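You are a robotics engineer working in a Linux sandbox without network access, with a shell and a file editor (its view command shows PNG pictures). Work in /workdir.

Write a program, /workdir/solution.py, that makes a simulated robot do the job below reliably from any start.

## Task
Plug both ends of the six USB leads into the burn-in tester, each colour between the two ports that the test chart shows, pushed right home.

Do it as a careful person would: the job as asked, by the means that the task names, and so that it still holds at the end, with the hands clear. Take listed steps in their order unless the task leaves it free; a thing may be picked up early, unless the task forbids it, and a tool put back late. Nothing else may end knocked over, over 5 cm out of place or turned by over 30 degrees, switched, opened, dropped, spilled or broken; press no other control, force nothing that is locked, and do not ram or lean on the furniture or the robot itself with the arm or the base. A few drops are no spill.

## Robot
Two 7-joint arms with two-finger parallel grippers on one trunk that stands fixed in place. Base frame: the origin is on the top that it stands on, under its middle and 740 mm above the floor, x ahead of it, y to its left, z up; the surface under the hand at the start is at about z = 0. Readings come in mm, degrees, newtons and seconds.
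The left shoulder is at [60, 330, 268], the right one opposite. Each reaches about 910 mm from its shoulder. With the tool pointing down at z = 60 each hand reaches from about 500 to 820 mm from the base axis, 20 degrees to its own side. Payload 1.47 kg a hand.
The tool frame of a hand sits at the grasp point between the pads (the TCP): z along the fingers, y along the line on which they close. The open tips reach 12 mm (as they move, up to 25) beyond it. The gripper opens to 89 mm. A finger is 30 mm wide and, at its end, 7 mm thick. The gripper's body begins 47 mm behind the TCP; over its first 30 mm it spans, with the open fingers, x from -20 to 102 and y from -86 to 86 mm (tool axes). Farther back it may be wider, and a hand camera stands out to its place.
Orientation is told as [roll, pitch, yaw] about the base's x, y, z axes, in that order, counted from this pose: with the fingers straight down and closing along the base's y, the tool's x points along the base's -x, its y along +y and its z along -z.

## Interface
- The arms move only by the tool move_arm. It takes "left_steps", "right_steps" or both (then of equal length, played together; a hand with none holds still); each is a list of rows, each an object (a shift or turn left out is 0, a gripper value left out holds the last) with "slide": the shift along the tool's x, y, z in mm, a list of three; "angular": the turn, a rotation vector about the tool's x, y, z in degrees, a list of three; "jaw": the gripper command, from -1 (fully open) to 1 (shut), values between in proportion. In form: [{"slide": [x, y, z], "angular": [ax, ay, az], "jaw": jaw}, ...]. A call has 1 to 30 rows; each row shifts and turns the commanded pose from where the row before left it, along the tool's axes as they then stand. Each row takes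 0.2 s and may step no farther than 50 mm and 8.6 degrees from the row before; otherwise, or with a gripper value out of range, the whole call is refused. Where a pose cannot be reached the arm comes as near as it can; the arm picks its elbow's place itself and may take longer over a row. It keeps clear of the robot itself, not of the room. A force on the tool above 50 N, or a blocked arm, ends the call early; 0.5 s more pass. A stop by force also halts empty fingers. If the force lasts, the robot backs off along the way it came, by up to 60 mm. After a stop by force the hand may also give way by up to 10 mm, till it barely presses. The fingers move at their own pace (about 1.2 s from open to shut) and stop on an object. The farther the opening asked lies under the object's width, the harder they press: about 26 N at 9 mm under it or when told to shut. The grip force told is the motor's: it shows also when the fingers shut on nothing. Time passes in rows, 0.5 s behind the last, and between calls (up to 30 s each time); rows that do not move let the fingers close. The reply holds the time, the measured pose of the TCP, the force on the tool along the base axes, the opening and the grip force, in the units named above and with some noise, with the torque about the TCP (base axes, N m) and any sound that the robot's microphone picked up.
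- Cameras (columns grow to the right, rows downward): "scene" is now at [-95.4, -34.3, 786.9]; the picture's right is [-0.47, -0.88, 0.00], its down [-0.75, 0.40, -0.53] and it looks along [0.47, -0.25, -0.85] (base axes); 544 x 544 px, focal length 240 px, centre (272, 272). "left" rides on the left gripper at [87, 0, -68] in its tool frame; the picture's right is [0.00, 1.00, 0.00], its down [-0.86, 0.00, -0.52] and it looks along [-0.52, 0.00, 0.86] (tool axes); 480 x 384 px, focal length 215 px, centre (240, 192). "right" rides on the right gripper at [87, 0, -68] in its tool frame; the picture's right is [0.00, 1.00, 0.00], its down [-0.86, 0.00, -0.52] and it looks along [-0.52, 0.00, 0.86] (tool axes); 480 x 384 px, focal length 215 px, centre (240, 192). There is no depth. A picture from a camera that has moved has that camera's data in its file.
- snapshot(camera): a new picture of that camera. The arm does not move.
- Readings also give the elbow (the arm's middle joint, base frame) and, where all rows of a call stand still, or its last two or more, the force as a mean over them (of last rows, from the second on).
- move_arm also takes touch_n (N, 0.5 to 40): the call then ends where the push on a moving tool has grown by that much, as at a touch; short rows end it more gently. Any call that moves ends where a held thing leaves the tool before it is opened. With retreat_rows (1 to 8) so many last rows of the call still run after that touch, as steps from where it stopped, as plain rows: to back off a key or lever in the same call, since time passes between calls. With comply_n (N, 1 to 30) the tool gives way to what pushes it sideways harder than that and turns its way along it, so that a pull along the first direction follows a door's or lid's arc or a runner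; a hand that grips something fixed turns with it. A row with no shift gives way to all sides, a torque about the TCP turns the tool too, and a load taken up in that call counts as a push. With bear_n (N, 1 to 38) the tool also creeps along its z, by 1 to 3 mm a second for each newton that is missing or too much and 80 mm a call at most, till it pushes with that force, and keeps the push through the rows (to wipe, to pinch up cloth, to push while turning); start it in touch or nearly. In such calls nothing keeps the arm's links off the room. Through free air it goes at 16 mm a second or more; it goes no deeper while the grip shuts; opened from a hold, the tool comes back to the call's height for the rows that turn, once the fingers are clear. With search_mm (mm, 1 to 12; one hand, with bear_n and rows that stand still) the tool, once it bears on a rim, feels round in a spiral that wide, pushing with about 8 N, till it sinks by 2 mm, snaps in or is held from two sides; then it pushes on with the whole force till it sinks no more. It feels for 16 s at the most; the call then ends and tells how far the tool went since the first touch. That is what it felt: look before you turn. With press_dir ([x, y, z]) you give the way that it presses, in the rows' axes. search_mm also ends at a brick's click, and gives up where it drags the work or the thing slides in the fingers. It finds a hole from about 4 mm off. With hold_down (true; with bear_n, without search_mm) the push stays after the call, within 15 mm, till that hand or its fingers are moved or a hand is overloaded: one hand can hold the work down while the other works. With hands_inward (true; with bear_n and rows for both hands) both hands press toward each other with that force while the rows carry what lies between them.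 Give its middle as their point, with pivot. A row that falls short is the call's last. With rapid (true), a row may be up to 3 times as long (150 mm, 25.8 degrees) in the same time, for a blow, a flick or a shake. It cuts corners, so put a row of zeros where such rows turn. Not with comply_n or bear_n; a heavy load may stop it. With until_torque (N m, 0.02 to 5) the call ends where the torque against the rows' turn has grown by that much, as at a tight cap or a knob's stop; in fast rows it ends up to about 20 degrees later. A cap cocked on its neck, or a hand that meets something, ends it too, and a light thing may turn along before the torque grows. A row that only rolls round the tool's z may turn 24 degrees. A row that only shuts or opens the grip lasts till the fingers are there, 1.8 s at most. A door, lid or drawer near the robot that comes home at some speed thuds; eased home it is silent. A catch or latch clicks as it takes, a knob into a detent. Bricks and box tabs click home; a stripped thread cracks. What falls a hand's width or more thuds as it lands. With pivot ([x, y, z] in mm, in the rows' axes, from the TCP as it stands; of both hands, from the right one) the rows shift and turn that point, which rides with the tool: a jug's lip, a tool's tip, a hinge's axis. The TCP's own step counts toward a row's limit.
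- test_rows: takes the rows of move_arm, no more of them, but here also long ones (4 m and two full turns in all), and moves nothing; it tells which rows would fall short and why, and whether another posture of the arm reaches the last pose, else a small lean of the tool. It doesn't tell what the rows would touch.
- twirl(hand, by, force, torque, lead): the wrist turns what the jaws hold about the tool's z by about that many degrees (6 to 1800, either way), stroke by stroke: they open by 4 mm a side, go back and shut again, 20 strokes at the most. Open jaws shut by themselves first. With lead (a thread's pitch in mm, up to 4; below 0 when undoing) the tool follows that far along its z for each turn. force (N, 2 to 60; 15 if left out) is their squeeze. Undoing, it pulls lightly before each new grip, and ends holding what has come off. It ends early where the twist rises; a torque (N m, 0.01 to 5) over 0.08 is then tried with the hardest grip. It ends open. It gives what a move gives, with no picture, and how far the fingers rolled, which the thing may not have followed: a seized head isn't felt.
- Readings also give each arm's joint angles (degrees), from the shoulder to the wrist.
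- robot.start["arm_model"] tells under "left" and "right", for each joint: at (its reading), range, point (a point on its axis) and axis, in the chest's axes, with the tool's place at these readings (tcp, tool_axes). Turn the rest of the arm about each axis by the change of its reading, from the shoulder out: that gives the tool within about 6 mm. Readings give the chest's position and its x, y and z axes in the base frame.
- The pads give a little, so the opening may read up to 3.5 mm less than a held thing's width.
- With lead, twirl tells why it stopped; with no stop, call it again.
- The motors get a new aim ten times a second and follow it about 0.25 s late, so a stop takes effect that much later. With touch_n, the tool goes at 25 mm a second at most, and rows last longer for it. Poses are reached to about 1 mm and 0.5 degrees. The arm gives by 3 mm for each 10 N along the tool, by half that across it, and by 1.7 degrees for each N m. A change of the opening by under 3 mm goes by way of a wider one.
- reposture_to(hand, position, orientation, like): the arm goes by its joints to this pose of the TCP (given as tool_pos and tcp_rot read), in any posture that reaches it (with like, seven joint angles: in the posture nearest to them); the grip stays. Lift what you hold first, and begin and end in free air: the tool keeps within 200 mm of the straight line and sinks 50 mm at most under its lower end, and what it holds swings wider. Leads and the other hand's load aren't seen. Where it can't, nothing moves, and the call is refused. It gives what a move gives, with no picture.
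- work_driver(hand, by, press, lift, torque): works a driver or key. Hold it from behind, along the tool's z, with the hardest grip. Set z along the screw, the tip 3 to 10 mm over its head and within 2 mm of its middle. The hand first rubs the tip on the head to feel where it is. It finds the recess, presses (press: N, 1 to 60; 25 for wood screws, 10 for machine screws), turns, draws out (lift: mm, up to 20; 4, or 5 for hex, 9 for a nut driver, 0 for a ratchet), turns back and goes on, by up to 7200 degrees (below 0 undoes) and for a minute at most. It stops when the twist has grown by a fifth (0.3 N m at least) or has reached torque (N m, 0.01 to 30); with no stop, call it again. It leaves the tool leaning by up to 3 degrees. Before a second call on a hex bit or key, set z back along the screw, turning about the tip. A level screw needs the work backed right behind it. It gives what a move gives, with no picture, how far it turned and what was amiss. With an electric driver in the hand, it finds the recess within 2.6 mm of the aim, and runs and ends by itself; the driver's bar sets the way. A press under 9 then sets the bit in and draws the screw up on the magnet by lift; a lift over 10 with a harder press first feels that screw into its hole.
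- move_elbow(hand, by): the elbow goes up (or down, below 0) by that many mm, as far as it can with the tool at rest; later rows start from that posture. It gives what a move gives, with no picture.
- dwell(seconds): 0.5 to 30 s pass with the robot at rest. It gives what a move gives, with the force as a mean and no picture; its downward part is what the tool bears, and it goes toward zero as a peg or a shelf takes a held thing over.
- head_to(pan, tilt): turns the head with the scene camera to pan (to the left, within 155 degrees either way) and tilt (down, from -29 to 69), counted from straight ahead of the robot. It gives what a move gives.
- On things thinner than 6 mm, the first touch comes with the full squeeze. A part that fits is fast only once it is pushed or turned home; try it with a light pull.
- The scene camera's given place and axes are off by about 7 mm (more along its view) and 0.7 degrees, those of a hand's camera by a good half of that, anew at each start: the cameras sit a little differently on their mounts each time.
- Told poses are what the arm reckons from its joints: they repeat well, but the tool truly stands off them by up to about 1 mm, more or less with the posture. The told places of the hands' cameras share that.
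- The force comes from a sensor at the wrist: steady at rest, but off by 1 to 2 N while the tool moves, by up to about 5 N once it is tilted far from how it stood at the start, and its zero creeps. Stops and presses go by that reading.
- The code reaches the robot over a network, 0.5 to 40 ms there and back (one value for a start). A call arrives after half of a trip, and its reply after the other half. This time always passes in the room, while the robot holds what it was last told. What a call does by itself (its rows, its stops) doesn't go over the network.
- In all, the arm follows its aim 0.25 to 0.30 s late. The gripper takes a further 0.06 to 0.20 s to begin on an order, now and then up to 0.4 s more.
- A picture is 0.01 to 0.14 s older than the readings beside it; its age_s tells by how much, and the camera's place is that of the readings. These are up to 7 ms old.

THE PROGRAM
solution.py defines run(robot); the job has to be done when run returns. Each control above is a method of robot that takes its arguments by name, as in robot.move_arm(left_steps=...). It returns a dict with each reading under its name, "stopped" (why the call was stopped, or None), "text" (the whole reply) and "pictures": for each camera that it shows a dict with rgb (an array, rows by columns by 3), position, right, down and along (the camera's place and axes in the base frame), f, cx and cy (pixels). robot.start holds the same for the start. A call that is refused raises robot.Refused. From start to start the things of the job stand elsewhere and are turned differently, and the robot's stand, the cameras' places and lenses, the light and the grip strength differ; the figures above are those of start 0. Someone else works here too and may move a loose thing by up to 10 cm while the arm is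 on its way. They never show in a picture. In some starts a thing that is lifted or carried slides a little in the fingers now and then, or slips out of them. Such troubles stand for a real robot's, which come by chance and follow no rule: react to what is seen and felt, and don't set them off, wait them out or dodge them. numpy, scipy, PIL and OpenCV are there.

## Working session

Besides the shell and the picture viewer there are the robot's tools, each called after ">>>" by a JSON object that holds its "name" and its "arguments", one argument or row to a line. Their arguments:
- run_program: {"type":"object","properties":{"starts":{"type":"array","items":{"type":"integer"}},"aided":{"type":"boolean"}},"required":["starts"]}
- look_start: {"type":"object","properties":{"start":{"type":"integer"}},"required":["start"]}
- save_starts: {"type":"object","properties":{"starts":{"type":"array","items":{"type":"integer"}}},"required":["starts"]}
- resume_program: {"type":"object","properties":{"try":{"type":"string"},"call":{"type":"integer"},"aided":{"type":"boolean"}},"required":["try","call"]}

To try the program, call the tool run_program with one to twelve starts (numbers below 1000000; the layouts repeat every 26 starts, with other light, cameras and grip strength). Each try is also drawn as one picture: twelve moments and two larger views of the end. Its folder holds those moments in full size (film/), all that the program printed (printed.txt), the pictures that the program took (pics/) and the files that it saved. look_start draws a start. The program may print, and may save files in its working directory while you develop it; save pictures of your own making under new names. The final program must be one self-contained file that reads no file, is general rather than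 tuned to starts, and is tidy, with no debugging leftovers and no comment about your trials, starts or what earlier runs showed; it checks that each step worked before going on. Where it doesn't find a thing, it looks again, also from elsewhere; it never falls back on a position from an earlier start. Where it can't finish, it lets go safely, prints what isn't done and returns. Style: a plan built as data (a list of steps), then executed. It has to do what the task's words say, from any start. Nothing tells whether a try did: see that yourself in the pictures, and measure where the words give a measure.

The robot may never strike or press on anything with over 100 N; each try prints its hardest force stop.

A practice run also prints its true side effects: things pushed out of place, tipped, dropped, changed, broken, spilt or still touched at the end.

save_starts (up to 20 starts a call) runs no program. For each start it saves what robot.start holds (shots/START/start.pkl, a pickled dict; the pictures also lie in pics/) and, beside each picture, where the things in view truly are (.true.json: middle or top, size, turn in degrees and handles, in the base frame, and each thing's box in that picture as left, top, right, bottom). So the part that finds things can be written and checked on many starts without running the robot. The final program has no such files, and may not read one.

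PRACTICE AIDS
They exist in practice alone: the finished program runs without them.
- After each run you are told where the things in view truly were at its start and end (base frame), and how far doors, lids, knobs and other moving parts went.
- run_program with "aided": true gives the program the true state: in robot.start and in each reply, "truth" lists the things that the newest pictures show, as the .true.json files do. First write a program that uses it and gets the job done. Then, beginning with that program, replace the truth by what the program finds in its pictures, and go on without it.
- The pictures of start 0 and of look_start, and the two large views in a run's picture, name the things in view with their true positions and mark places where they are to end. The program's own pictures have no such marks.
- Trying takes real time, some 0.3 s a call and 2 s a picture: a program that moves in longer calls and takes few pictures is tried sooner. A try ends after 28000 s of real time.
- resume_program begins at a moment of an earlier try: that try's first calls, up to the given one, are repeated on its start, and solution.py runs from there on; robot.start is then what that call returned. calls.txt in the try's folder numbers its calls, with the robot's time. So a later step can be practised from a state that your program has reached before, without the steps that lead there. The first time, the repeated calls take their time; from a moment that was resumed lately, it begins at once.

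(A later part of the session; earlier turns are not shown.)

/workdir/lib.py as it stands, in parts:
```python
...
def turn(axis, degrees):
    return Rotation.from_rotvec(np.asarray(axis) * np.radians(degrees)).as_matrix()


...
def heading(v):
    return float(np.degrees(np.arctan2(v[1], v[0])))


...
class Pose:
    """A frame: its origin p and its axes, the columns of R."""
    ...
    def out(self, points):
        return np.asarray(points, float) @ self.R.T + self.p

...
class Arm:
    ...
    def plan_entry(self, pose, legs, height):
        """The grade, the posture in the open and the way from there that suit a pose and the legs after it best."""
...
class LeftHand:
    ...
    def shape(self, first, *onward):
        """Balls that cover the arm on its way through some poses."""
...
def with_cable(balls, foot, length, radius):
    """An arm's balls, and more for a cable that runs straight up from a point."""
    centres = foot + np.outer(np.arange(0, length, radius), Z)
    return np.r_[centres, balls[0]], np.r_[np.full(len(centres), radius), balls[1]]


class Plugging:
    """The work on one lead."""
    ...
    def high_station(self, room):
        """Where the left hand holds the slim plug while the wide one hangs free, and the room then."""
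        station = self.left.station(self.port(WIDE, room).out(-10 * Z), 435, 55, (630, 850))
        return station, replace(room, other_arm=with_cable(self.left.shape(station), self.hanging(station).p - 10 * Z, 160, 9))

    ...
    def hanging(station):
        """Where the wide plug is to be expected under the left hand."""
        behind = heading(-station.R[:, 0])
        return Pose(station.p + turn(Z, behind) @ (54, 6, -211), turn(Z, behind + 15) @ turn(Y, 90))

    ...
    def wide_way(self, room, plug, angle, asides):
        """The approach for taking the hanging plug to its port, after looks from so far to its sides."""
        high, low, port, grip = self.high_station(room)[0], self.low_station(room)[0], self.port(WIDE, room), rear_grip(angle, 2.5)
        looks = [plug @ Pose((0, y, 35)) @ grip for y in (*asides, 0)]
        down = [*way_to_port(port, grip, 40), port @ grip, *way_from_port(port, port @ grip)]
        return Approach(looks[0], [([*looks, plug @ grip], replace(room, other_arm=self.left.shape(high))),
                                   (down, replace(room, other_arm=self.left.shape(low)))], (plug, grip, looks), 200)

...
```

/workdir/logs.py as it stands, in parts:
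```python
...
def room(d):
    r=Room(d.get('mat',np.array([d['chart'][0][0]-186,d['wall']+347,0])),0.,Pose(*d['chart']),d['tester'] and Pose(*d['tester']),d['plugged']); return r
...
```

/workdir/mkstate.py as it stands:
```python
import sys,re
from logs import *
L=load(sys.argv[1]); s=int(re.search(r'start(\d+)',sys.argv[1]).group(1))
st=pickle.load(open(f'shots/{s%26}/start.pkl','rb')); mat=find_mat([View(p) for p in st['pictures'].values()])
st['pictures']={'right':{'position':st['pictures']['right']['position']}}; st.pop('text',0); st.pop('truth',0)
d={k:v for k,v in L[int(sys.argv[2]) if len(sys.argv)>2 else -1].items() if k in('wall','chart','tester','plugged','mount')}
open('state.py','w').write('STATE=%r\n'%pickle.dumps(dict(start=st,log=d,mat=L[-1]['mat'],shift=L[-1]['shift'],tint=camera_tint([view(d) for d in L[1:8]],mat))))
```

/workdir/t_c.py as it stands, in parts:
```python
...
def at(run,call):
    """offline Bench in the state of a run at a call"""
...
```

```bash
cd /workdir; for n in 208 227 212 223; do echo == $n; cut -c1-150 runs/045_start$n/printed.txt | head -30; done; cat t_mock.py; cat t_c.py; cat why.py
```

```text
== 208
white lead: push the slim plug home: the slim plug does not go in 234
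white lead: bring the tester within reach: there is no place for the tester 245
white lead: bring the tester within reach: there is no place for the tester 254
white lead: bring the tester within reach: there is no place for the tester 262
white lead: bring the tester within reach: there is no place for the tester 270
white lead: bring the tester within reach: there is no place for the tester 278
white lead: bring the tester within reach: there is no place for the tester 286
white lead: bring the tester within reach: there is no place for the tester 294
white lead: bring the tester within reach: there is no place for the tester 302
red lead: get the tester out of the way: the hands lost the tester 699
Not done: the white lead is not plugged in at both ends.
== 227
blue lead: push the slim plug home: the slim plug does not go in 169
blue lead: bring the tester within reach: there is no place for the tester 178
blue lead: bring the tester within reach: there is no place for the tester 186
blue lead: bring the tester within reach: there is no place for the tester 194
blue lead: bring the tester within reach: there is no place for the tester 202
blue lead: bring the tester within reach: there is no place for the tester 210
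blue lead: bring the tester within reach: there is no place for the tester 218
blue lead: bring the tester within reach: there is no place for the tester 226
blue lead: bring the tester within reach: there is no place for the tester 234
red lead: get the tester out of the way: there is no place for the tester 752
  REPOSTURE off [ 13.   2.  -0. 109. 169. -76.  34.] [-14.   2.  28. 109. 168. -76.  35.]
red lead: bring the slim plug within reach: the slim plug stays out of reach 1035
Not done: the blue lead is not plugged in at both ends.
== 212
red lead: bring the slim plug within reach: the arm fell short of its way 834
red lead: bring the slim plug within reach: the arm fell short of its way 885
red lead: take the hanging wide plug: the arm has no room for it 1026
red lead: lay it down: the arm has no room for it 1040
red lead: lay it down: the arm has no room for it 1042
red lead: lay it down: the arm has no room for it 1044
red lead: lay it down: the arm has no room for it 1046
red lead: lay it down: the arm has no room for it 1048
red lead: lay it down: the arm has no room for it 1050
red lead: lay it down: the arm has no room for it 1052
red lead: lay it down: the arm has no room for it 1054
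red lead: lay it down: the arm has no room for it 1056
red lead: lay it down: the arm has no room for it 1058
red lead: lay it down: the arm has no room for it 1060
red lead: lay it down: the arm has no room for it 1062
red lead: lay it down: the arm has no room for it 1064
red lead: lay it down: the arm has no room for it 1066
red lead: lay it down: the arm has no room for it 1068
red lead: lay it down: the arm has no room for it 1070
red lead: lay it down: the arm has no room for it 1072
red lead: lay it down: the arm has no room for it 1074
red lead: lay it down: the arm has no room for it 1076
red lead: lay it down: the arm has no room for it 1078
red lead: lay it down: the arm has no room for it 1080
red lead: lay it down: the arm has no room for it 1082
red lead: lay it down: the arm has no room for it 1084
red lead: lay it down: the arm has no room for it 1086
red lead: lay it down: the arm has no room for it 1088
red lead: lay it down: the arm has no room for it 1090
red lead: lay it down: the arm has no room for it 1092
== 223
red lead: take the slim plug back: the arm has no room for it 678
red lead: take the slim plug back: the arm has no room for it 689
red lead: take the slim plug back: the arm has no room for it 700
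red lead: bring the tester within reach: there is no place for the tester 725
red lead: bring the tester within reach: there is no place for the tester 734
red lead: bring the tester within reach: there is no place for the tester 742
red lead: bring the tester within reach: there is no place for the tester 750
red lead: bring the tester within reach: there is no place for the tester 758
red lead: bring the tester within reach: there is no place for the tester 766
white lead: get the tester out of the way: the left arm fell short of its way 812
white lead: get the tester out of the way: the left arm fell short of its way 868
white lead: get the tester out of the way: the left arm fell short of its way 924
white lead: get the tester out of the way: the left arm fell short of its way 980
white lead: get the tester out of the way: the left arm fell short of its way 1036
white lead: get the tester out of the way: the left arm fell short of its way 1086
white lead: get the tester out of the way: the left arm fell short of its way 1136
white lead: get the tester out of the way: the left arm fell short of its way 1186
white lead: get the tester out of the way: the left arm fell short of its way 1236
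put the tester back: the left arm fell short of its way 1263
put the tester back: the left arm fell short of its way 1276
put the tester back: the left arm fell short of its way 1289
put the tester back: the left arm fell short of its way 1302
put the tester back: the left arm fell short of its way 1315
put the tester back: the left arm fell short of its way 1328
put the tester back: the left arm fell short of its way 1341
put the tester back: the left arm fell short of its way 1354
put the tester back: the left arm fell short of its way 1367
put the tester back: the left arm fell short of its way 1380
put the tester back: the left arm fell short of its way 1393
put the tester back: the left arm fell short of its way 1406
import sys,os,io,contextlib,traceback,time,pickle
import solution as S, numpy as np, mock
def one(n):
    D=pickle.load(open('tmp/layout%d.pkl'%n,'rb')); tester=S.Pose(*D['tester']); chart=S.Pose(*D['chart']); B=[]
    R=mock.Mock(S,pickle.load(open('shots/%d/start.pkl'%n,'rb')))
    init=S.Bench.__init__; S.Bench.__init__=lambda b,r:(init(b,r),B.append(b),b.leads.update({c:S.Lead(*p) for c,p in D['paths'].items()}))[0]
    S.search_tester=lambda *a:(B[0].room.tester or tester,1); S.fit_tester=lambda v,t,m=None,f=None:(t,m,99); S.find_chart=lambda *a:(chart,1); fm=S.find_mat; S.find_mat=lambda v:B[0].mat if B else fm(v); S.camera_tint=lambda *a:np.ones(3)
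    S.read_chart=lambda *a:{(c,k):k.labels.index(l) for k,ls in ((S.WIDE,'123456'),(S.SLIM,'CAEBFD')) for c,l in zip(S.COLOURS,ls)}
    S.find_leads=lambda *a:dict(B[0].leads); S.bench_pixels=lambda *a:0; S.Arm.look=S._look; S.NOTE=lambda *a:0
    S.match_marks=lambda *a:(np.zeros((0,3)),np.zeros((0,2)))
    S.Bench.locate_slim=lambda b,c:b.leads[c].plug(S.SLIM); S.Bench.locate_hanging=lambda b,c,v,e:(e,1)
    R.held=lambda h:0 if 'tester' in S.TAG[0] else 7 if h=='left' else 16 if 'wide' in S.TAG[0] else 12.3
    def wrap(o,name,f):
        g=getattr(o,name)
        def h(*a,**k): r=g(*a,**k); f(r,*a); return r
        setattr(o,name,h)
    def entered(r,*a):
        t=S.TAG[0]; c=t[:3]
        if 'reach' in t: g,sh,op,af=r; print(c+':drag(i%d,tilt%d,%d,%d)'%(S.norm(B[0].leads[t.split()[0]].path-g.out((0,0,25))).argmin(),np.degrees(np.arccos(-g.R[2,2]*.99999)),*sh[:2]),end=' ')
        elif 'slim plug back' in t and not os.environ.get('A'): print(c,end=' ')
        elif 'slim plug back' in t: print(c+':a%d%s'%(round(-np.degrees(np.arcsin(r.R[2,2]))),'' if r.R[2,0]<0 else 'F'),end=' ')
    wrap(S.Arm,'enter',entered); S.NOTE=lambda *a:a[0]=='slide' and print(S.TAG[0][:3]+':%s(%d,%d)%s'%('TILT' if a[2].any() else 'SLIDE',*a[1][:2],'/'.join(map(str,a[3]))),end=' ')
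    S.MOST_SETBACKS=int(os.environ.get('MS',2)); wrap(S.Plugging,'note_setback',lambda r,w,t:setattr(w,'setbacks',w.setbacks+2))
    if os.environ.get("INJ"):
        S.MOST_SETBACKS=3 if os.environ["INJ"]=='take_wide' else 9; name=os.environ["INJ"]; g=getattr(S.Plugging,name); cnt=[0]
        def bad(w,*a):
            cnt[0]+=1
            if cnt[0]%2: raise S.Trouble('injected')
            return g(w,*a)
        setattr(S.Plugging,name,bad); wrap(S.Plugging,'lay_down',lambda r,w:w.bench.leads.update({w.colour:S.Lead(*D['paths'][w.colour])}))
    if os.environ.get("WHY"): import why; why.hook(S,os.environ["WHY"])
    o=io.StringIO(); t=time.time(); os.makedirs('/tmp/m%d'%n,exist_ok=True); os.chdir('/tmp/m%d'%n); open('trace.txt','w')
    with contextlib.redirect_stdout(o):
        try: S.run(R)
        except Exception: print("CRASH",S.TAG[0],traceback.format_exc()[-int(os.environ.get("TB",300)):])
    return '%d [cpu %.0f t %.0f gap %.0f] '%(n,time.time()-t,R.t,R.gap)+o.getvalue().strip()
from multiprocessing import Pool
for o in Pool(2,maxtasksperchild=1).imap(one,[int(a) for a in sys.argv[1:]] or [n for n in range(26) if n!=17]): print(o,flush=True)
import pickle,sys,why,mock
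import solution as S
from solution import *
def bench(n):
    D=pickle.load(open('tmp/layout%d.pkl'%n,'rb')); b=Bench(mock.Mock(S,pickle.load(open('shots/%d/start.pkl'%n,'rb'))))
    b.room.tester,b.room.chart,b.room.floor=Pose(*D['tester']),Pose(*D['chart']),0.; b.leads={c:Lead(*p) for c,p in D['paths'].items()}; b.stirred=set()
    b.columns={(c,k):k.labels.index(l) for k,ls in ((S.WIDE,'123456'),(S.SLIM,'CAEBFD')) for c,l in zip(S.COLOURS,ls)}; return b
if __name__=='__main__':
    b=bench(0); b.arm.grip(0); T=b.room.tester; print(b.mat)
    for sh in (-100,100):
        for w in carry_ways(b,T@Pose(sh*X)): print(sh,w.detail,why.why(S,b.arm,w.pose,w.legs))
        for tilt in (15,30,45):
            P=np.array([b.left.posture(end_grips(t,(tilt,0),18,up)[0]) for t in (T,T@Pose(sh*X)) for up in (0,220)]); c,r=b.left.model.balls(P,0); d=(replace(b.room,tester=None).distance(c)-r)[:,WRIST_BALLS]
            print(tilt,np.degrees(P[:,3]).round(),d.min(1).round(),d.argmin(1))
def at(run,call):
    """offline Bench in the state of a run at a call"""
    import re,logs
    n=int(run.split('start')[1]); b=bench(n%26); R=b.robot; b.left.get_ready()
    lines=[l for l in open('runs/%s/trace.txt'%run) if int(l.split()[0])<=call]; l=lines[-1]; t=float(l.split()[1])
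    d=[d for d in logs.load(run) if int(d['tag'].split()[-1])<=t][-1]
    b.room.tester,b.room.chart,b.room.plugged,b.room.mat=Pose(*d['tester']),Pose(*d['chart']),d['plugged'],d['mat']; b.mat=d['mat']
    R.q['right']=np.radians(eval(re.search(r' q (\[.*?\])',l).group(1))); R.w['right']=float(re.search(r' w ([\d.]+)',l).group(1)); R.aim['right']=R.K['right'].pose(R.q['right'])
    b.arm.reply=R.reply(); b.arm.aim=b.arm.pose; return b
def seen(run,call,colours):
    """bench at a call, with the leads from the last survey before it"""
    import logs
    b=at(run,call); t=float([l for l in open('runs/%s/trace.txt'%run) if int(l.split()[0])<=call][-1].split()[1]); L=logs.load(run)
    tint=camera_tint([logs.view(d,L[-1]['mount']) for d in L[1:8]],b.mat)
    def is_s(d):
        v=logs.view(d); return min(norm((v.pose.p+320*v.pose.R@(0,-.276,.961)-b.mat-(x,y,0))*(1,.4,1)) for x in(200,30,-150) for y in(170,-170))<32
    I=[i for i,d in enumerate(L) if int(d['tag'].split()[-1])<=t and is_s(d)]; I=[i for i in I if i>I[-1]-6]; V=[logs.view(L[i]) for i in I]
    for v in V: v.bench=bench_pixels(v,b.room)
    b.leads=find_leads(V,colours,tint,b.room,b.leads,b.decoys); b.loose=list(colours); print('views',I,'mat',b.mat,'T',b.room.tester.p,heading(b.room.tester.R[:,0]))
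    for c,l in b.leads.items(): print(c,l.path[::17,:2].round().tolist(),round(l.gap_to(b.room.tester)))
    return b
import numpy as np
def terms(S,K,q,room,opening):
    import inspect,textwrap
    if not hasattr(S,'_cl'):
        src=textwrap.dedent(inspect.getsource(S.Kinematics.clearance)).replace('return np.minimum.reduce([d.min(1) for d in found])','return found').replace('def clearance','def _cl'); exec(src,S.__dict__)
    F=S._cl(K,q,room,opening); names=['room','floor','column','self','pole','polefoot','other']
    M=np.array([d.min(1) for d in F]); return M.min(0),['%s%d'%(names[k],F[k][i].argmin()) for i,k in enumerate(M.argmin(0))]
def why(S,arm,pose,legs):
    K=arm.model; q=K.postures(pose,arm.posture,400); start=pose
    if not len(q): return 'no posture at %s'%pose.p
    g=np.full(len(q),99.); w=['']*len(q)
    for li,(ps,room) in enumerate([([pose],S.replace(arm.room,shy=True)),*legs]):
        for start in S.subdivide(start,ps,30,8):
            q1,miss=K.solve(q,start,2); c,nm=terms(S,K,q1,room,arm.opening); sl=np.degrees(np.minimum(q1-K.limits[0],K.limits[1]-q1))
            for v,n in ((30-15*miss,['miss']*len(q)),(38-np.degrees(np.abs(q1-q).max(1)),['jump']*len(q)),(sl.min(1)-4,['J%d'%(j+1) for j in sl.argmin(1)]),(c,nm)):
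                for i in np.flatnonzero(v<g): g[i]=v[i]; w[i]='%s leg%d %s q%s'%(n[i],li,start.p.round(),np.degrees(q1[i]).round())
            q=q1
    out={}
    for i in np.argsort(-g): out.setdefault(w[i].split()[0],'%.0f %s'%(g[i],w[i]))
    import re
    return re.sub(r'\. *| +',' ',' | '.join(list(out.values())[:2]))
def hook(S,key=' '):
    if hasattr(S,'_go'): return
    S._go=S.Arm.go
    def go(arm,pose,*legs,**k):
        try: return S._go(arm,pose,*legs,**k)
        except S.NoWay as e:
            if key in S.TAG[0]: print('   WHY',S.TAG[0],e,why(S,arm,pose,legs))
            raise
    S.Arm.go=go
    ce=S.Arm.could_enter
    def could(arm,ways,room,*a):
        ways=list(ways); ok=ce(arm,ways,room,*a)
        if not ok and key in S.TAG[0]:
            t=S.copy(arm); t.room=room; print('\n  CANNOT',len(ways),room.tester.p[:2].round())
            for w in ways[:9]: print('    ',why(S,t,w.pose,w.legs))
        return ok
    S.Arm.could_enter=could
```

```bash
cd /workdir; grep -h " slim " runs/045_start2{08,27,14}/notes.txt | cut -c1-140 | head -50
```

```text
blue slim 0.3 6.2 ['snap'] [ 1.9 -9.2] 0.8 10s it sank and bears a
white slim -0.9 15.1 [''] [-4.3 -4.5] 3.7 17s 
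white slim 5.3 13.6 [''] [6.2 2.7] 12.9 18s 
white slim 4.8 13.4 [''] [-0.6  4. ] 13.1 6s it sank and bears a
white slim 4.5 13.6 [''] [8.3 2.1] 13.0 13s 
green slim -0.2 7.3 ['snap'] [ -3.1 -11.1] 2.4 8s it sank and bears a
yellow slim 0.2 7.1 ['snap'] [ 2.2 -4.5] 0.9 5s it sank and bears a
black slim -1.4 6.6 ['snap'] [-0.7 -0.8] 1.0 5s it sank and bears a
red slim -0.1 7.0 ['snap'] [ 0.4 -0.3] 2.0 17s it sank and bears a
blue slim -1.6 15.0 [''] [7.6 1.6] 1.6 17s 
blue slim 5.4 13.5 [''] [ 0.1 -1.9] 13.4 18s 
blue slim 4.6 13.5 [''] [-0.8  1. ] 13.1 18s 
blue slim 4.2 13.8 [''] [-1.6 -5.1] 13.5 19s 
yellow slim -1.3 0.7 [''] [6.1 1.9] 0.7 17s 
yellow slim -1.2 9.0 ['snap'] [ 8.5 -6.1] 1.5 17s 
green slim -0.6 7.2 ['snap'] [-1.9 -8.4] 2.1 17s 
white slim -1.4 0.8 [''] [-2.4 -5.6] 0.8 17s 
white slim -1.9 7.1 ['snap'] [-4.1 -3.1] 1.6 15s it sank and bears a
black slim -1.3 4.4 ['snap'] [-0.1 -1.6] -1.0 5s it sank and bears a
red slim -0.4 0.6 [''] [ 0.2 -1.2] 0.6 17s 
red slim 0.5 2.0 [''] [ 0. -2.] 2.0 17s 
red slim -0.4 8.1 ['snap'] [ 1.  -1.6] 3.0 13s it sank and bears a
red slim -1.4 6.0 ['snap'] [ 0.5 -1.1] 1.2 8s it sank and bears a
yellow slim -2.7 4.3 ['snap'] [ 0.2 -0.7] 0.1 17s 
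green slim -0.6 5.7 ['snap'] [ 0.6 -0.9] 1.2 7s it sank and bears a
blue slim -3.9 3.0 ['snap'] [ 1.1 -1.5] -1.8 5s it sank and bears a
black slim -0.4 4.8 ['snap'] [0.5 0.4] 0.0 4s it sank and bears a
white slim -2.2 5.3 ['snap'] [0.1 3.8] 1.3 17s 
```

```bash
cd /workdir; grep -h " slim " runs/042_start1{56,60,71}/notes.txt | cut -c1-140 | head -24; ls runs/042_start171; grep -n "def push_home" -A42 runs/042_start171/solution.py 2>/dev/null | head -60
```

```text
blue slim 0.8 6.9 ['snap'] [-0.7 -4.8]
black slim -1.0 5.8 ['snap'] [ 0.2 -0.8]
white slim -1.2 5.6 ['snap'] [ 0.3 -1.4]
yellow slim 2.6 8.8 ['snap'] [-0.9 -1.2]
blue slim 0.7 6.8 ['snap'] [-0.9 -1.2]
green slim 0.5 6.6 ['snap'] [ 0.3 -0.5]
red slim -1.4 5.3 ['snap'] [ 0.5 -1.1]
black slim -4.6 3.1 ['snap'] [-1.  -1.8]
blue slim -2.8 4.1 ['snap'] [ 1.5 -1.5]
green slim -2.5 5.0 ['snap'] [ 1.9 -1. ]
red slim -3.3 3.4 ['snap'] [1.7 0. ]
white slim -2.8 5.2 ['snap'] [ 3.1 -0.2]
yellow slim -1.3 5.8 ['snap'] [ 1.4 -0.8]
calls.txt
film
film.png
log.pkls
notes.txt
pics
printed.txt
solution.py
trace.txt
2150:    def push_home(self, kind):
2151-        arm, length = self.arm, kind.shell[0]
2152-
2153-        def above(height, aside=0.0):
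2154-            return self.port(kind) @ Pose((-height, 0, aside)) @ self.held.inverse()
2155-
2156-        def depth():
2157-            return length - self.room.tester.into((arm.pose @ self.held).p)[2]
2158-
2159-        for aside in (0, 0) if self.left.holds else (0, 0, 5, -5):
2160-            arm.move(above(length + 4, aside), mm=12, settle=3)
2161-            if self.bench.track_tester([arm.look()], 1.5):
2162-                arm.move(above(length + 4, aside), mm=12, settle=3)
2163-            self.check_hold()
2164-            unloaded, arm.heard = arm.force, ""
2165-            NOTE(self.colour, 'held', ERR(self.colour, kind, arm.pose @ self.held))
2166-            arm.move(above(length - 6, aside), mm=2, touch=4)
2167-            first = depth()
2168-            entered = depth() > 2.5 or arm.press(-Z, 12, rows=3, search_mm=5)
2169-            if entered and "snap" not in arm.heard:
2170-                arm.press(-Z, 22)
2171-            if "snap" in arm.heard and kind is SLIM:
2172-                arm.press(-Z, 18, rows=3)
2173-            NOTE(self.colour, kind.name, '%.1f %.1f' % (first, depth()), [arm.heard], self.port(kind).into((arm.pose @ self.held).p)[1:])
2174-            arm.relax(unloaded)
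2175-            if "snap" in arm.heard:
2176-                break
2177-            arm.shift(max(depth() + 4, 2) * Z, mm=5)
2178-        else:
2179-            raise Trouble(f"the {kind.name} plug does not go in")
2180-        if kind is WIDE:    # it may wedge short of home; a fresh grip lets it straighten
2181-            arm.grip(kind.body[1] + 6)
2182-            arm.grip(0)
2183-            first = depth()
2184-            arm.press(-Z, 25)
2185-            NOTE(self.colour, 'again', '%.1f %.1f' % (first, depth()), arm.force - unloaded)
2186-            arm.relax(unloaded)
2187-        self.seated.add(kind)
2188-        self.room.plugged.append(self.port_place(kind))
2189-        if len(self.seated) == 2:
2190-            self.bench.loose.remove(self.colour)
2191-        self.release(kind.body[1] + 9)
2192-        arm.aim = arm.pose
```

```bash
cd /workdir; cat tt.sh st.sh ed.py; ./tt.sh 045_start212 1005 1044 230; tail -12 runs/045_start212/notes.txt | cut -c1-160
```

```text
#!/bin/bash
# tt.sh RUN from to
awk -v a=$2 -v b=$3 '$1>=a && $1<=b' runs/$1/trace.txt | sed -E -e "s/^([0-9]+) [0-9.]+ .* (move_arm|reposture_to|dwell) /\1 \2 /; s/'position.*'like'/like/; s/'//g; s/([0-9])\.[0-9]+/\1/g; s/, /,/g; s/move_arm //; s/right_steps: /R/; s/left_steps: /L/; s/reposture_to/RP/; s/\{stops so far.*//" | cut -c1-${4:-170}
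#!/bin/bash
# st.sh RUN 'step text' [width] [max]
grep "$2" runs/$1/trace.txt | sed -E -e "s/^([0-9]+) ([0-9]+)\.[0-9] .* (move_arm|reposture_to|dwell) /\1 \2s \3 /; s/'position.*'like'/like/; s/'//g; s/([0-9])\.[0-9]+/\1/g; s/, /,/g; s/move_arm //; s/right_steps: /R/; s/left_steps: /L/; s/reposture_to/RP/; s/,?stops so far.*//; s/stopped in row//; s/\(right hand\)//; s/; the commanded pose[^{]*//; s/the force on the tool changed by as much as was asked/TOUCH/; s/the right tool went since the first touch//" | cut -c1-${3:-170} | head -${4:-40}
import glob
def sub(name,*pairs):
    f,=glob.glob('/workdir/src/%s*.py'%name) if '.' not in name else ['/workdir/'+name]; s=open(f).read()
    for a,b in zip(pairs[::2],pairs[1::2]):
        if isinstance(a,tuple): i=s.index(a[0]); j=s.index(a[1],i) if a[1] else len(s); s=s[:i]+b+s[j:]
        else:
            assert s.count(a)==1,(name,s.count(a),a[:60]); s=s.replace(a,b)
    open(f,'w').write(s)
1005 RP {like: [-47,-38,1,111,28,93,117]} -> [343,-455,507] [0,-29,20] q [-47,-38,1,111,28,94,118] F [-0,-0,-0] w 12   
1006 {R3} -> [338,-453,507] [0,-30,20] q [-47,-39,0,112,28,94,118] F [0,-0,-0] w 12   
1007 {R3} -> [356,-446,473] [0,-30,20] q [-47,-41,3,119,29,88,118] F [0,-0,-0] w 12   
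1008 RP {like: [70,-43,3,159,6,-26,-93]} -> [356,-446,473] [0,-30,20] q [-47,-41,3,119,29,88,118] F [0,-0,-0] w 12 L [197,-70,509] [0,1,-2] 24 [70,-44,4,160,8,-26,-94]   
1009 {L10} -> [356,-446,473] [0,-30,20] q [-47,-41,3,119,29,88,118] F [0,-0,0] w 12 L [315,-401,429] [0,1,-2] 24 [68,33,6,92,6,-35,-128]   
1010 {L6} -> [356,-446,473] [0,-30,20] q [-47,-41,3,119,29,88,118] F [0,-0,-0] w 12 L [335,-436,434] [0,1,-2] 24 [68,41,5,78,5,-29,-127]   
1011 {L1} -> [357,-446,472] [0,-30,20] q [-47,-41,3,119,29,88,118] F [1,0,-1] w 12 L [334,-436,435] [-0,0,-0] 7 [68,41,5,78,5,-29,-127]   
1012 {R1} -> [357,-446,473] [0,-30,20] q [-47,-41,3,119,29,88,118] F [0,-0,-0] w 27   
1013 {R5} -> [412,-426,507] [0,-29,20] q [-46,-33,9,108,30,87,125] F [0,-0,0] w 27   
1014 {R1} -> [411,-426,507] [0,-30,20] q [-46,-33,9,109,30,87,125] F [0,-0,0] w 27   
1015 {L5} -> [411,-426,507] [0,-30,20] q [-46,-33,9,109,30,87,125] F [0,-0,-0] w 27 L [329,-435,426] [0,1,-2] 7 [74,40,-6,80,0,-30,-141]   
1016 {R2} -> [411,-426,507] [0,-30,20] q [-46,-33,9,109,30,87,125] F [0,-0,-0] w 27   
1017 RP {like: [-17,-36,15,113,38,76,73]} -> [428,-180,518] [-33,-19,109] q [-17,-36,15,113,38,77,74] F [0,-0,-0] w 27   
1018 RP {like: [-4,-20,7,115,12,85,24]} -> [426,-257,365] [-8,-4,157] q [-4,-21,8,115,12,86,25] F [0,0,-0] w 27   
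1019 RP {like: [7,-4,0,117,-13,94,-24]} -> [396,-342,256] [-0,-30,-145] q [0,-5,7,117,-13,94,-25] F [0,0,-0] w 27   
1020 {R5} -> [396,-342,256] [-0,-29,-145] q [0,-5,7,117,-13,94,-25] F [0,-0,-0] w 27   
1021 {R3} -> [396,-342,256] [-0,-29,-145] q [0,-5,7,117,-13,94,-25] F [0,0,-0] w 27   
1023 {R6} -> [470,-448,256] [-0,-29,-145] q [-6,9,1,102,-19,93,-37] F [0,-0,-0] w 27   
1025 {R4} -> [433,-395,256] [0,-29,-145] q [-3,1,4,111,-16,93,-31] F [0,0,-0] w 27   
1027 {R1} -> [433,-395,256] [0,-29,-145] q [-3,1,4,111,-16,93,-31] F [0,-0,-0] w 27   
1028 {R1} -> [433,-395,256] [0,-29,-145] q [-3,1,4,111,-16,93,-31] F [0,-0,-0] w 27   
1029 {R1} -> [433,-395,256] [0,-29,-145] q [-3,1,4,111,-16,93,-31] F [0,-0,-0] w 27   
1030 {L5} -> [433,-395,256] [0,-29,-145] q [-3,1,4,111,-16,93,-31] F [0,-0,-0] w 27 L [335,-436,434] [0,1,-2] 7 [69,41,3,78,4,-29,-126]   
1031 {R4} -> [433,-394,370] [0,-29,-145] q [-2,1,4,93,-17,111,-36] F [0,-0,-0] w 27   
1032 RP {like: [-14,-7,13,82,-20,111,-8]} -> [426,-418,491] [20,-8,179] q [-13,-8,13,83,-21,112,-8] F [0,-0,-0] w 27   
1033 RP {like: [-31,-32,0,109,23,83,130]} -> [412,-426,507] [-0,-29,20] q [-32,-32,1,109,24,84,130] F [0,-0,-0] w 27   
1034 {R3} -> [411,-426,508] [-0,-29,20] q [-32,-32,1,109,24,84,130] F [0,-0,-0] w 27   
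1035 {R11} -> [356,-446,473] [-0,-29,20] q [-34,-41,-4,120,22,84,124] F [0,-0,-0] w 27   
1036 {R1} -> [356,-446,473] [-0,-29,20] q [-34,-41,-4,120,22,84,124] F [0,-0,0] w 12   
1037 {L1} -> [356,-446,473] [-0,-29,20] q [-34,-41,-4,120,22,84,124] F [0,-0,0] w 12 L [335,-436,434] [0,0,-2] 24 [69,41,3,78,4,-29,-126]   
1038 {L13} -> [357,-446,473] [-0,-29,20] q [-34,-41,-4,120,22,84,124] F [0,-0,-0] w 12 L [197,-69,509] [0,0,-2] 24 [68,-44,4,160,4,-26,-91]   
1039 RP {like: [-14,-43,3,159,6,-26,-93]} -> [357,-446,473] [-0,-29,20] q [-34,-41,-4,120,22,84,124] F [0,-0,-0] w 12 L [471,429,509] [1,3,-3] 24 [-15,-44,3,160,5,-26,-92]   
1040 {R2} -> [357,-446,480] [-0,-29,20] q [-34,-40,-4,118,22,85,124] F [0,-0,-0] w 12   
1041 {L1} -> [357,-446,480] [-0,-29,20] q [-34,-40,-4,118,22,85,124] F [0,-0,-0] w 12 L [471,429,509] [1,3,-3] 24 [-15,-44,3,160,5,-26,-92]   
1042 {R2} -> [357,-446,480] [-0,-29,20] q [-34,-40,-4,118,22,85,124] F [0,-0,-0] w 12   
1043 {L1} -> [357,-446,480] [-0,-29,20] q [-34,-40,-4,118,22,85,124] F [0,-0,-0] w 12 L [471,429,509] [1,3,-4] 24 [-15,-44,3,160,5,-26,-92]   
1044 {R2} -> [357,-446,480] [-0,-29,20] q [-34,-40,-4,118,22,85,124] F [0,-0,-0] w 12   
  [30. 29.] [17. -1.] [10.  8.] [-24.  20.] 2.8  
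  [56. 55.] [16. -0.] [9. 7.] [-25.  19.] 2.9  
  [83. 81.] [18. -0.] [9. 7.] [-25.  19.] 2.7  
  [108. 106.] [17. -0.] [ 9. 11.] [-25.  21.] 2.7  
  [135. 133.] [18. -1.] [8. 3.] [-28.  19.] 2.7  
  [153. 151.] [17. -0.] [8. 4.] [-26.  18.] 2.7  
  [154. 153.] [6. 0.] [2. 4.] [-29.  18.] 2.1  
slid [ 0.5 -8.5 -0.7] 1
red drag 12.5 [ 139. -422.   30.] [-0.4 -0.1 -0.9] [  20. -120.    0.] -> [ 157. -542.    4.] call 941
red lying 0.67 0.34 [ 0.5 -0.   2.1] t90 [-0. -0.  1.]
refused it found no way there; nothing moved [ 23. -22. -51. 121. 114. -16. -15.] [  5. -19. -39. 131.  91.  23.  14.] [ 453. -711.  380.] [ 529. -611.  378.]
red hang 0.54 [-0.7  6.6  2.1] t7 [ 4. 21.  1.] 78
```

View /workdir/runs/045_start212/film.png

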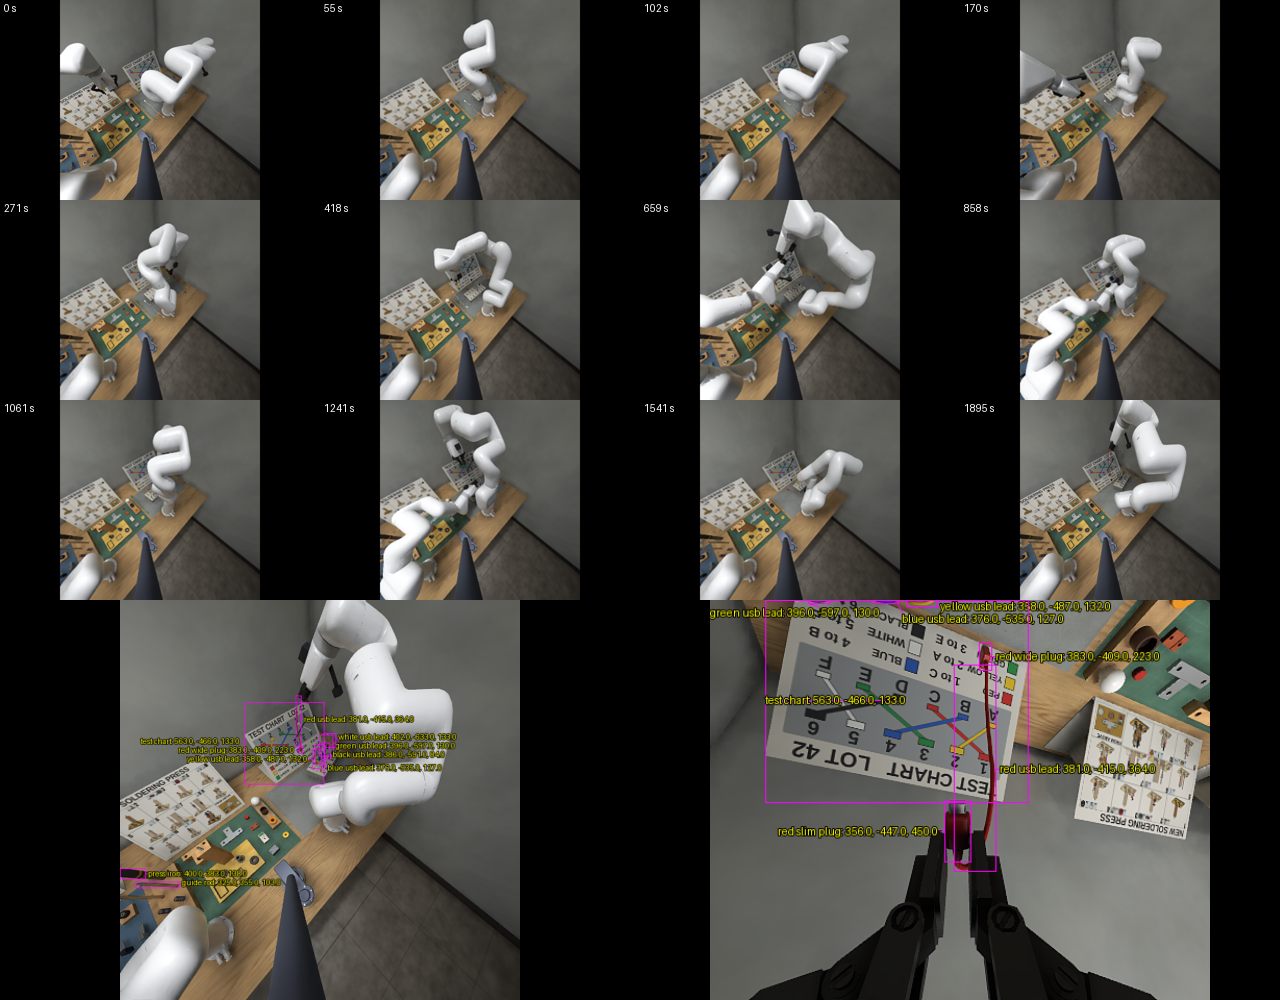

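```bash
cd /workdir; export OMP_NUM_THREADS=1 OPENBLAS_NUM_THREADS=1; grep -c "hanging wide plug: the arm has no room" runs/0{36,42,45}*/printed.txt | grep -v ":0"; grep -h " hang " runs/04[25]*/notes.txt | awk '{print int($NF/10)*10}' | sort -n | uniq -c | tr '\n' ';'; echo; grep -n "def find_hanging_plug" -A28 src/p6b_plugs.py; cat > t1.py <<'E'
from t_c import *
import time
b=at('045_start212',1025); w=Plugging(b,'red'); st,room=w.high_station(b.room); b.room.other_arm=room.other_arm; H=w.hanging(st); print(b.room.tester.p,heading(b.room.tester.R[:,0]),b.mat)
for d in range(-120,121,15):
    P=Pose(H.out((4,21,1)),turn(Z,d)@H.R); t=time.time()
    print(d,[round(b.arm.plan_entry(x.pose,x.legs,x.height)[0]) for x in (w.wide_way(b.room,P,a,()) for a in (30,24,38))],round(time.time()-t,1), why.why(S,b.arm,(x:=w.wide_way(b.room,P,30,())).pose,x.legs)[:90])
E
python t1.py
```

```text
runs/045_start212/printed.txt:1
runs/045_start214/printed.txt:3
runs/045_start217/printed.txt:4
     30 0;     82 10;     30 20;     10 30;     15 40;      3 50;      4 60;      2 70;
136:def find_hanging_plug(evidence, expected):
137-    """The wide plug that hangs about plumb near an expected pose: its pose and its merit."""
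138-    fits = plug_merit(evidence, WIDE, 0.0)
139-
140-    def merit(places, axes, reach):
141-        far = norm(expected.into(places) / (14, 24, 18))
142-        return fits(places, axes, reach) - 0.1 * ramp(norm(axes[:, :2, 0]), 0.08, 0.4) - 0.08 * ramp(far, 0.6, 2)
143-
144-    near, span = expected.out(-WIDE.body[0] / 2 * X), np.arange(-60, 61, 2.0)
145-    spots = plug_places(evidence, np.stack([near + grid(span, span, z) for z in np.arange(-30, 41, 2.0)]), 3) - WIDE.body[0] / 2 * Z
146-    places = np.r_[expected.out(list(product(range(-9, 10, 3), range(-21, 22, 3), range(-15, 16, 3)))), spots]
147-    turns = np.array([turn(Z, twist) @ expected.R for twist in (-50, -25, 0, 25, 50)])
148-    pose, best = climb(merit, WIDE, places.repeat(len(turns), 0), np.tile(turns, (len(places), 1, 1)), ((40, 6, 1.6, 1.7), (12, 12, 1.2, 1.7), (6, 18, 0.8, 1.0)))
149-    return (pose if pose.R[:, 2] @ expected.R[:, 2] > 0 else pose @ Pose(R=turn(X, 180))), best
150-
151-
[ 331.7 -545.1   48.7] -86.82489975947472 [ 281.4 -445.5    0. ]
-120 [-1, -1, -1] 0.2 -6 other36 leg0 [ 382 -461 252 ] q[-49 -9 11 124 23 88 41 ] | -6 other2 leg2 [ 382 -428 24
-105 [-1, -1, -1] 0.1 -5 other36 leg0 [ 396 -458 252 ] q[ -3 -4 -29 117 16 91 35 ] | -5 other2 leg2 [ 387 -427 2
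-90 [-1, -1, -1] 0.1 -2 other42 leg0 [ 409 -452 252 ] q[ 7 2 -35 111 14 95 24 ] | -4 other2 leg2 [ 391 -426 245
-75 [-1, -1, -1] 0.2 -6 other42 leg0 [ 419 -442 252 ] q[ 31 9 -58 106 14 99 10 ] | -7 other2 leg2 [ 395 -424 24
-60 [-1, -1, -1] 0.2 -6 other42 leg0 [ 427 -431 252 ] q[ 38 14 -62 103 12 101 -2 ] | -7 other2 leg2 [ 399 -423 
-45 [-1, -1, -1] 0.1 -4 other42 leg0 [ 431 -417 252 ] q[-23 8 11 103 -2 99 -1 ] | -5 other2 leg2 [ 369 -448 82 
-30 [2, 3, -1] 0.6 1 other42 leg0 [ 432 -403 252 ] q[ -3 6 -4 105 -6 98 -12 ] | -1 other2 leg2 [ 369 -448 82 
-15 [8, 8, -1] 0.6 3 room39 leg2 [ 369 -448 82 ] q[ 91 -46 -99 127 -45 88 19 ] | 3 room45 leg2 [ 369 -448 82 
0 [8, 8, -1] 0.5 3 room39 leg2 [ 369 -448 82 ] q[ 92 -41 -101 127 -41 85 16 ] | 3 room45 leg2 [ 369 -448 82
15 [8, 8, -1] 0.5 3 room39 leg2 [ 369 -448 82 ] q[ 94 -37 -103 128 -39 83 13 ] | 3 room45 leg2 [ 369 -448 82
30 [8, 8, -1] 0.3 3 room45 leg2 [ 369 -448 82 ] q[ 29 14 -45 130 -0 68 -21 ] | 2 other16 leg1 [ 386 -391 252
45 [-1, -1, -1] 0.2 -13 other16 leg0 [ 388 -355 252 ] q[ 84 -41 -54 132 -49 102 -34 ] | -17 other13 leg0 [ 388
60 [-1, -1, -1] 0.2 -39 other13 leg0 [ 374 -354 252 ] q[ 94 -61 -52 138 -60 116 -36 ] | -40 other16 leg0 [ 374
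75 [-1, -1, -1] 0.2 -51 other16 leg0 [ 360 -357 252 ] q[103 -81 -46 144 -68 130 -43 ] | -108 other7 leg2 [ 398
90 [-1, -1, -1] 0.2 -92 other18 leg0 [ 347 -364 252 ] q[ 93 -84 -40 152 -69 123 -62 ] | -103 other7 leg2 [ 399
105 [-1, -1, -1] 0.2 -82 other18 leg0 [ 337 -373 252 ] q[ -35 -76 35 166 26 58 -165 ] | -86 other7 leg2 [ 369 -
120 [-1, -1, -1] 0.2 -56 other19 leg0 [ 329 -385 252 ] q[ 4 -71 -7 170 -24 55 -146 ] | -975 miss leg2 [ 442 -44
```

```bash
cd /workdir; export OMP_NUM_THREADS=1 OPENBLAS_NUM_THREADS=1; for n in 214 217; do cut -c1-120 runs/045_start$n/printed.txt | head -16; grep -h " hang \| take " runs/045_start$n/notes.txt | cut -c1-70| tr '\n' ';'; echo; done; cat > t1.py <<'E'
from t_c import *
import time
for run,call,c,off in (('045_start212',1025,'red',(4,21,1)),):
  b=at(run,call); w=Plugging(b,c); st,room=w.high_station(b.room); H=w.hanging(st); print(b.room.tester.p,heading(b.room.tester.R[:,0]),b.mat)
  b.room.other_arm=with_cable(b.left.shape(st),H.out(off)-10*Z,160,9)
  for d in range(-150,46,15):
    P=Pose(H.out(off),turn(Z,d)@H.R); t=time.time()
    print(d,[round(b.arm.plan_entry(x.pose,x.legs,x.height)[0]) for x in (w.wide_way(b.room,P,a,()) for a in (30,24,38))],round(time.time()-t,1), why.why(S,b.arm,(x:=w.wide_way(b.room,P,30,())).pose,x.legs)[:130])
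E
python t1.py
```

```text
  REPOSTURE off [ 97. -85. -11. 104. -61. 133.  23.] [ 37. -61. -31. 111. -24.  93. -13.]
black lead: take the hanging wide plug: the arm has no room for it 203
black lead: take the hanging wide plug: the arm has no room for it 214
black lead: take the hanging wide plug: the arm has no room for it 224
white lead: take the hanging wide plug: the hanging plug is not to be seen 354
white lead: take the hanging wide plug: the hanging plug is not to be seen 365
white lead: take the hanging wide plug: the hanging plug is not to be seen 375
red hang 0.53 [-1.4  0.9  1. ] t1 [ -1. -16.  -3.] 42;red take 0 30;black hang 0.51 [-2.9 -1.1 -0.4] t2 [-3. 17.  0.] 48;black hang 0.52 [-3.  -1.5 -0.2] t2 [-3. 17. -0.] 49;black hang 0.5 [-2.8 -0.6 -0.5] t2 [-3. 17.  1.] 48;white hang 0.22 [-2.   0.2  1.6] t1 [  0. -22.  -7.] 61;white hang 0.22 [-3.   1.9  1. ] t1 [  1. -23.  -9.] 61;white hang 0.21 [-3.   2.2  1.2] t1 [  1. -23. -10.] 61;yellow hang 0.46 [-2.1 -0.5  0.2] t1 [-0. -6.  3.] 6;yellow take 0 30;green hang 0.63 [-1.  -0.7  0.4] t1 [ -1. -18.  -1.] 49;green take 0 30;blue hang 0.53 [-2.4 -0.5  1.4] t1 [-0. -8.  4.] 24;blue take 0 30;black hang 0.51 [-3.1 -1.  -0.5] t2 [-1. 17. -4.] 45;black take -180 30;white hang 0.28 [-3.2  1.1  2.7] t1 [  1. -18.  -3.] 61;white take 0 30;
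black lead: give it to the left hand: the arm has no room for it 201
  REPOSTURE off [-14. -44.   3. 160.   7. -26. -94.] [  17.  -42.   -8.  155.   48.  -36. -138.]
red lead: get the tester out of the way: the arm has no room for it 737
black lead: take the hanging wide plug: the arm has no room for it 806
black lead: take the hanging wide plug: the arm has no room for it 817
red lead: get the tester out of the way: the arm has no room for it 889
black lead: take the hanging wide plug: the fingers missed the wide plug 966
black lead: take the hanging wide plug: the arm has no room for it 977
black lead: take the hanging wide plug: the arm has no room for it 987
red lead: get the tester out of the way: the arm has no room for it 1052
white hang 0.33 [-2.4 -0.1 -0.6] t3 [ -0. -11.  -2.] 16;white take 0 30;yellow hang 0.46 [-2.4  0.4  0.3] t2 [-1. -2.  3.] 5;yellow take 0 30;green hang 0.56 [-2.4 -0.1  0.3] t2 [ 2. -5. -2.] 5;green take 0 30;blue hang 0.52 [-2.5 -0.1  0.5] t2 [ 1. -5. -3.] 5;blue take 0 30;black hang 0.47 [-3.9 -1.1  7. ] t5 [-21.  19.  -7.] 19;black hang 0.42 None [-22.  15.  -1.] 52;black hang 0.44 [-1.7 -0.7  0.5] t5 [-21.  14.  -4.] 7;black take 0 30;black hang 0.43 None [-21.  14.  -6.] 46;black hang 0.46 None [-21.  14.  -7.] 43;red hang 0.51 [-2.2  0.4 -0.3] t1 [ -0. -10.  -1.] 27;red take 0 30;black hang 0.33 [-3.1  0.1 -0.1] t5 [-20.  12.  -2.] 45;black take 0 30;
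[ 331.7 -545.1   48.7] -86.82489975947472 [ 281.4 -445.5    0. ]
-150 [-1, -1, -1] 0.2 -7 other19 leg1 [ 370 -425 252 ] q[-45 -27 7 142 33 76 65 ] | -7 other2 leg2 [ 373 -426 248 ] q[-61 -25 21 138 36 82 54 ]
-135 [8, -1, -1] 0.5 3 room39 leg2 [ 369 -448 82 ] q[ 90 -61 -93 125 -53 99 26 ] | 3 room45 leg2 [ 369 -448 82 ] q[ 28 14 -44 130 -0 68 -21 ]
-120 [8, 8, -1] 0.7 3 room39 leg2 [ 369 -448 82 ] q[ 90 -64 -91 125 -55 101 28 ] | 3 room45 leg2 [ 369 -448 82 ] q[ 25 13 -41 130 -1 68 -20 ]
-105 [8, 8, -1] 0.7 3 room39 leg2 [ 369 -448 82 ] q[ 90 -62 -92 125 -54 100 27 ] | 3 room45 leg2 [ 369 -448 82 ] q[ 23 13 -39 130 -2 68 -19 ]
-90 [8, 8, -1] 0.6 3 room39 leg2 [ 369 -448 82 ] q[ 93 -96 -79 122 -70 127 40 ] | 3 room45 leg2 [ 369 -448 82 ] q[ 26 13 -41 130 -1 68 -20 ]
-75 [8, 8, -1] 0.6 3 room39 leg2 [ 369 -448 82 ] q[ 90 -63 -92 125 -54 101 27 ] | 3 room45 leg2 [ 369 -448 82 ] q[ 23 13 -38 130 -2 68 -19 ]
-60 [8, 8, -1] 0.6 3 room39 leg2 [ 369 -448 82 ] q[ 90 -63 -92 125 -54 100 27 ] | 3 room45 leg2 [ 369 -448 82 ] q[ 24 13 -40 130 -2 68 -19 ]
-45 [8, 8, -1] 0.5 3 room39 leg2 [ 369 -448 82 ] q[ 94 -101 -76 122 -72 132 41 ] | 3 room45 leg2 [ 369 -448 82 ] q[ 24 13 -40 130 -2 68 -19 ]
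-30 [8, 8, -1] 0.5 3 room39 leg2 [ 369 -448 82 ] q[ 93 -96 -79 122 -70 128 40 ] | 3 room45 leg2 [ 369 -448 82 ] q[ 24 13 -40 130 -2 68 -19 ]
-15 [8, 8, -1] 0.5 3 room39 leg2 [ 369 -448 82 ] q[ 91 -51 -97 126 -47 91 21 ] | 3 room45 leg2 [ 369 -448 82 ] q[ 26 14 -42 130 -1 68 -20 ]
0 [8, 8, -1] 0.5 3 room39 leg2 [ 369 -448 82 ] q[ 94 -35 -104 128 -37 82 12 ] | 3 room45 leg2 [ 369 -448 82 ] q[ 24 13 -39 130 -2 68 -19 ]
15 [8, 8, -1] 0.5 3 room39 leg2 [ 369 -448 82 ] q[ 93 -39 -102 127 -40 83 14 ] | 3 room45 leg2 [ 369 -448 82 ] q[ 26 13 -42 130 -1 68 -20 ]
30 [8, 7, -1] 0.3 3 room45 leg2 [ 369 -448 82 ] q[ 33 15 -49 130 1 68 -22 ] | 2 other16 leg1 [ 386 -391 252 ] q[ 37 -19 -26 131 -31 87 -44 ]
45 [-1, -1, -1] 0.2 -14 other16 leg0 [ 388 -355 252 ] q[ 84 -40 -54 132 -49 102 -34 ] | -15 other13 leg0 [ 388 -355 252 ] q[ 87 -43 -56 131 -51 105 -3
```

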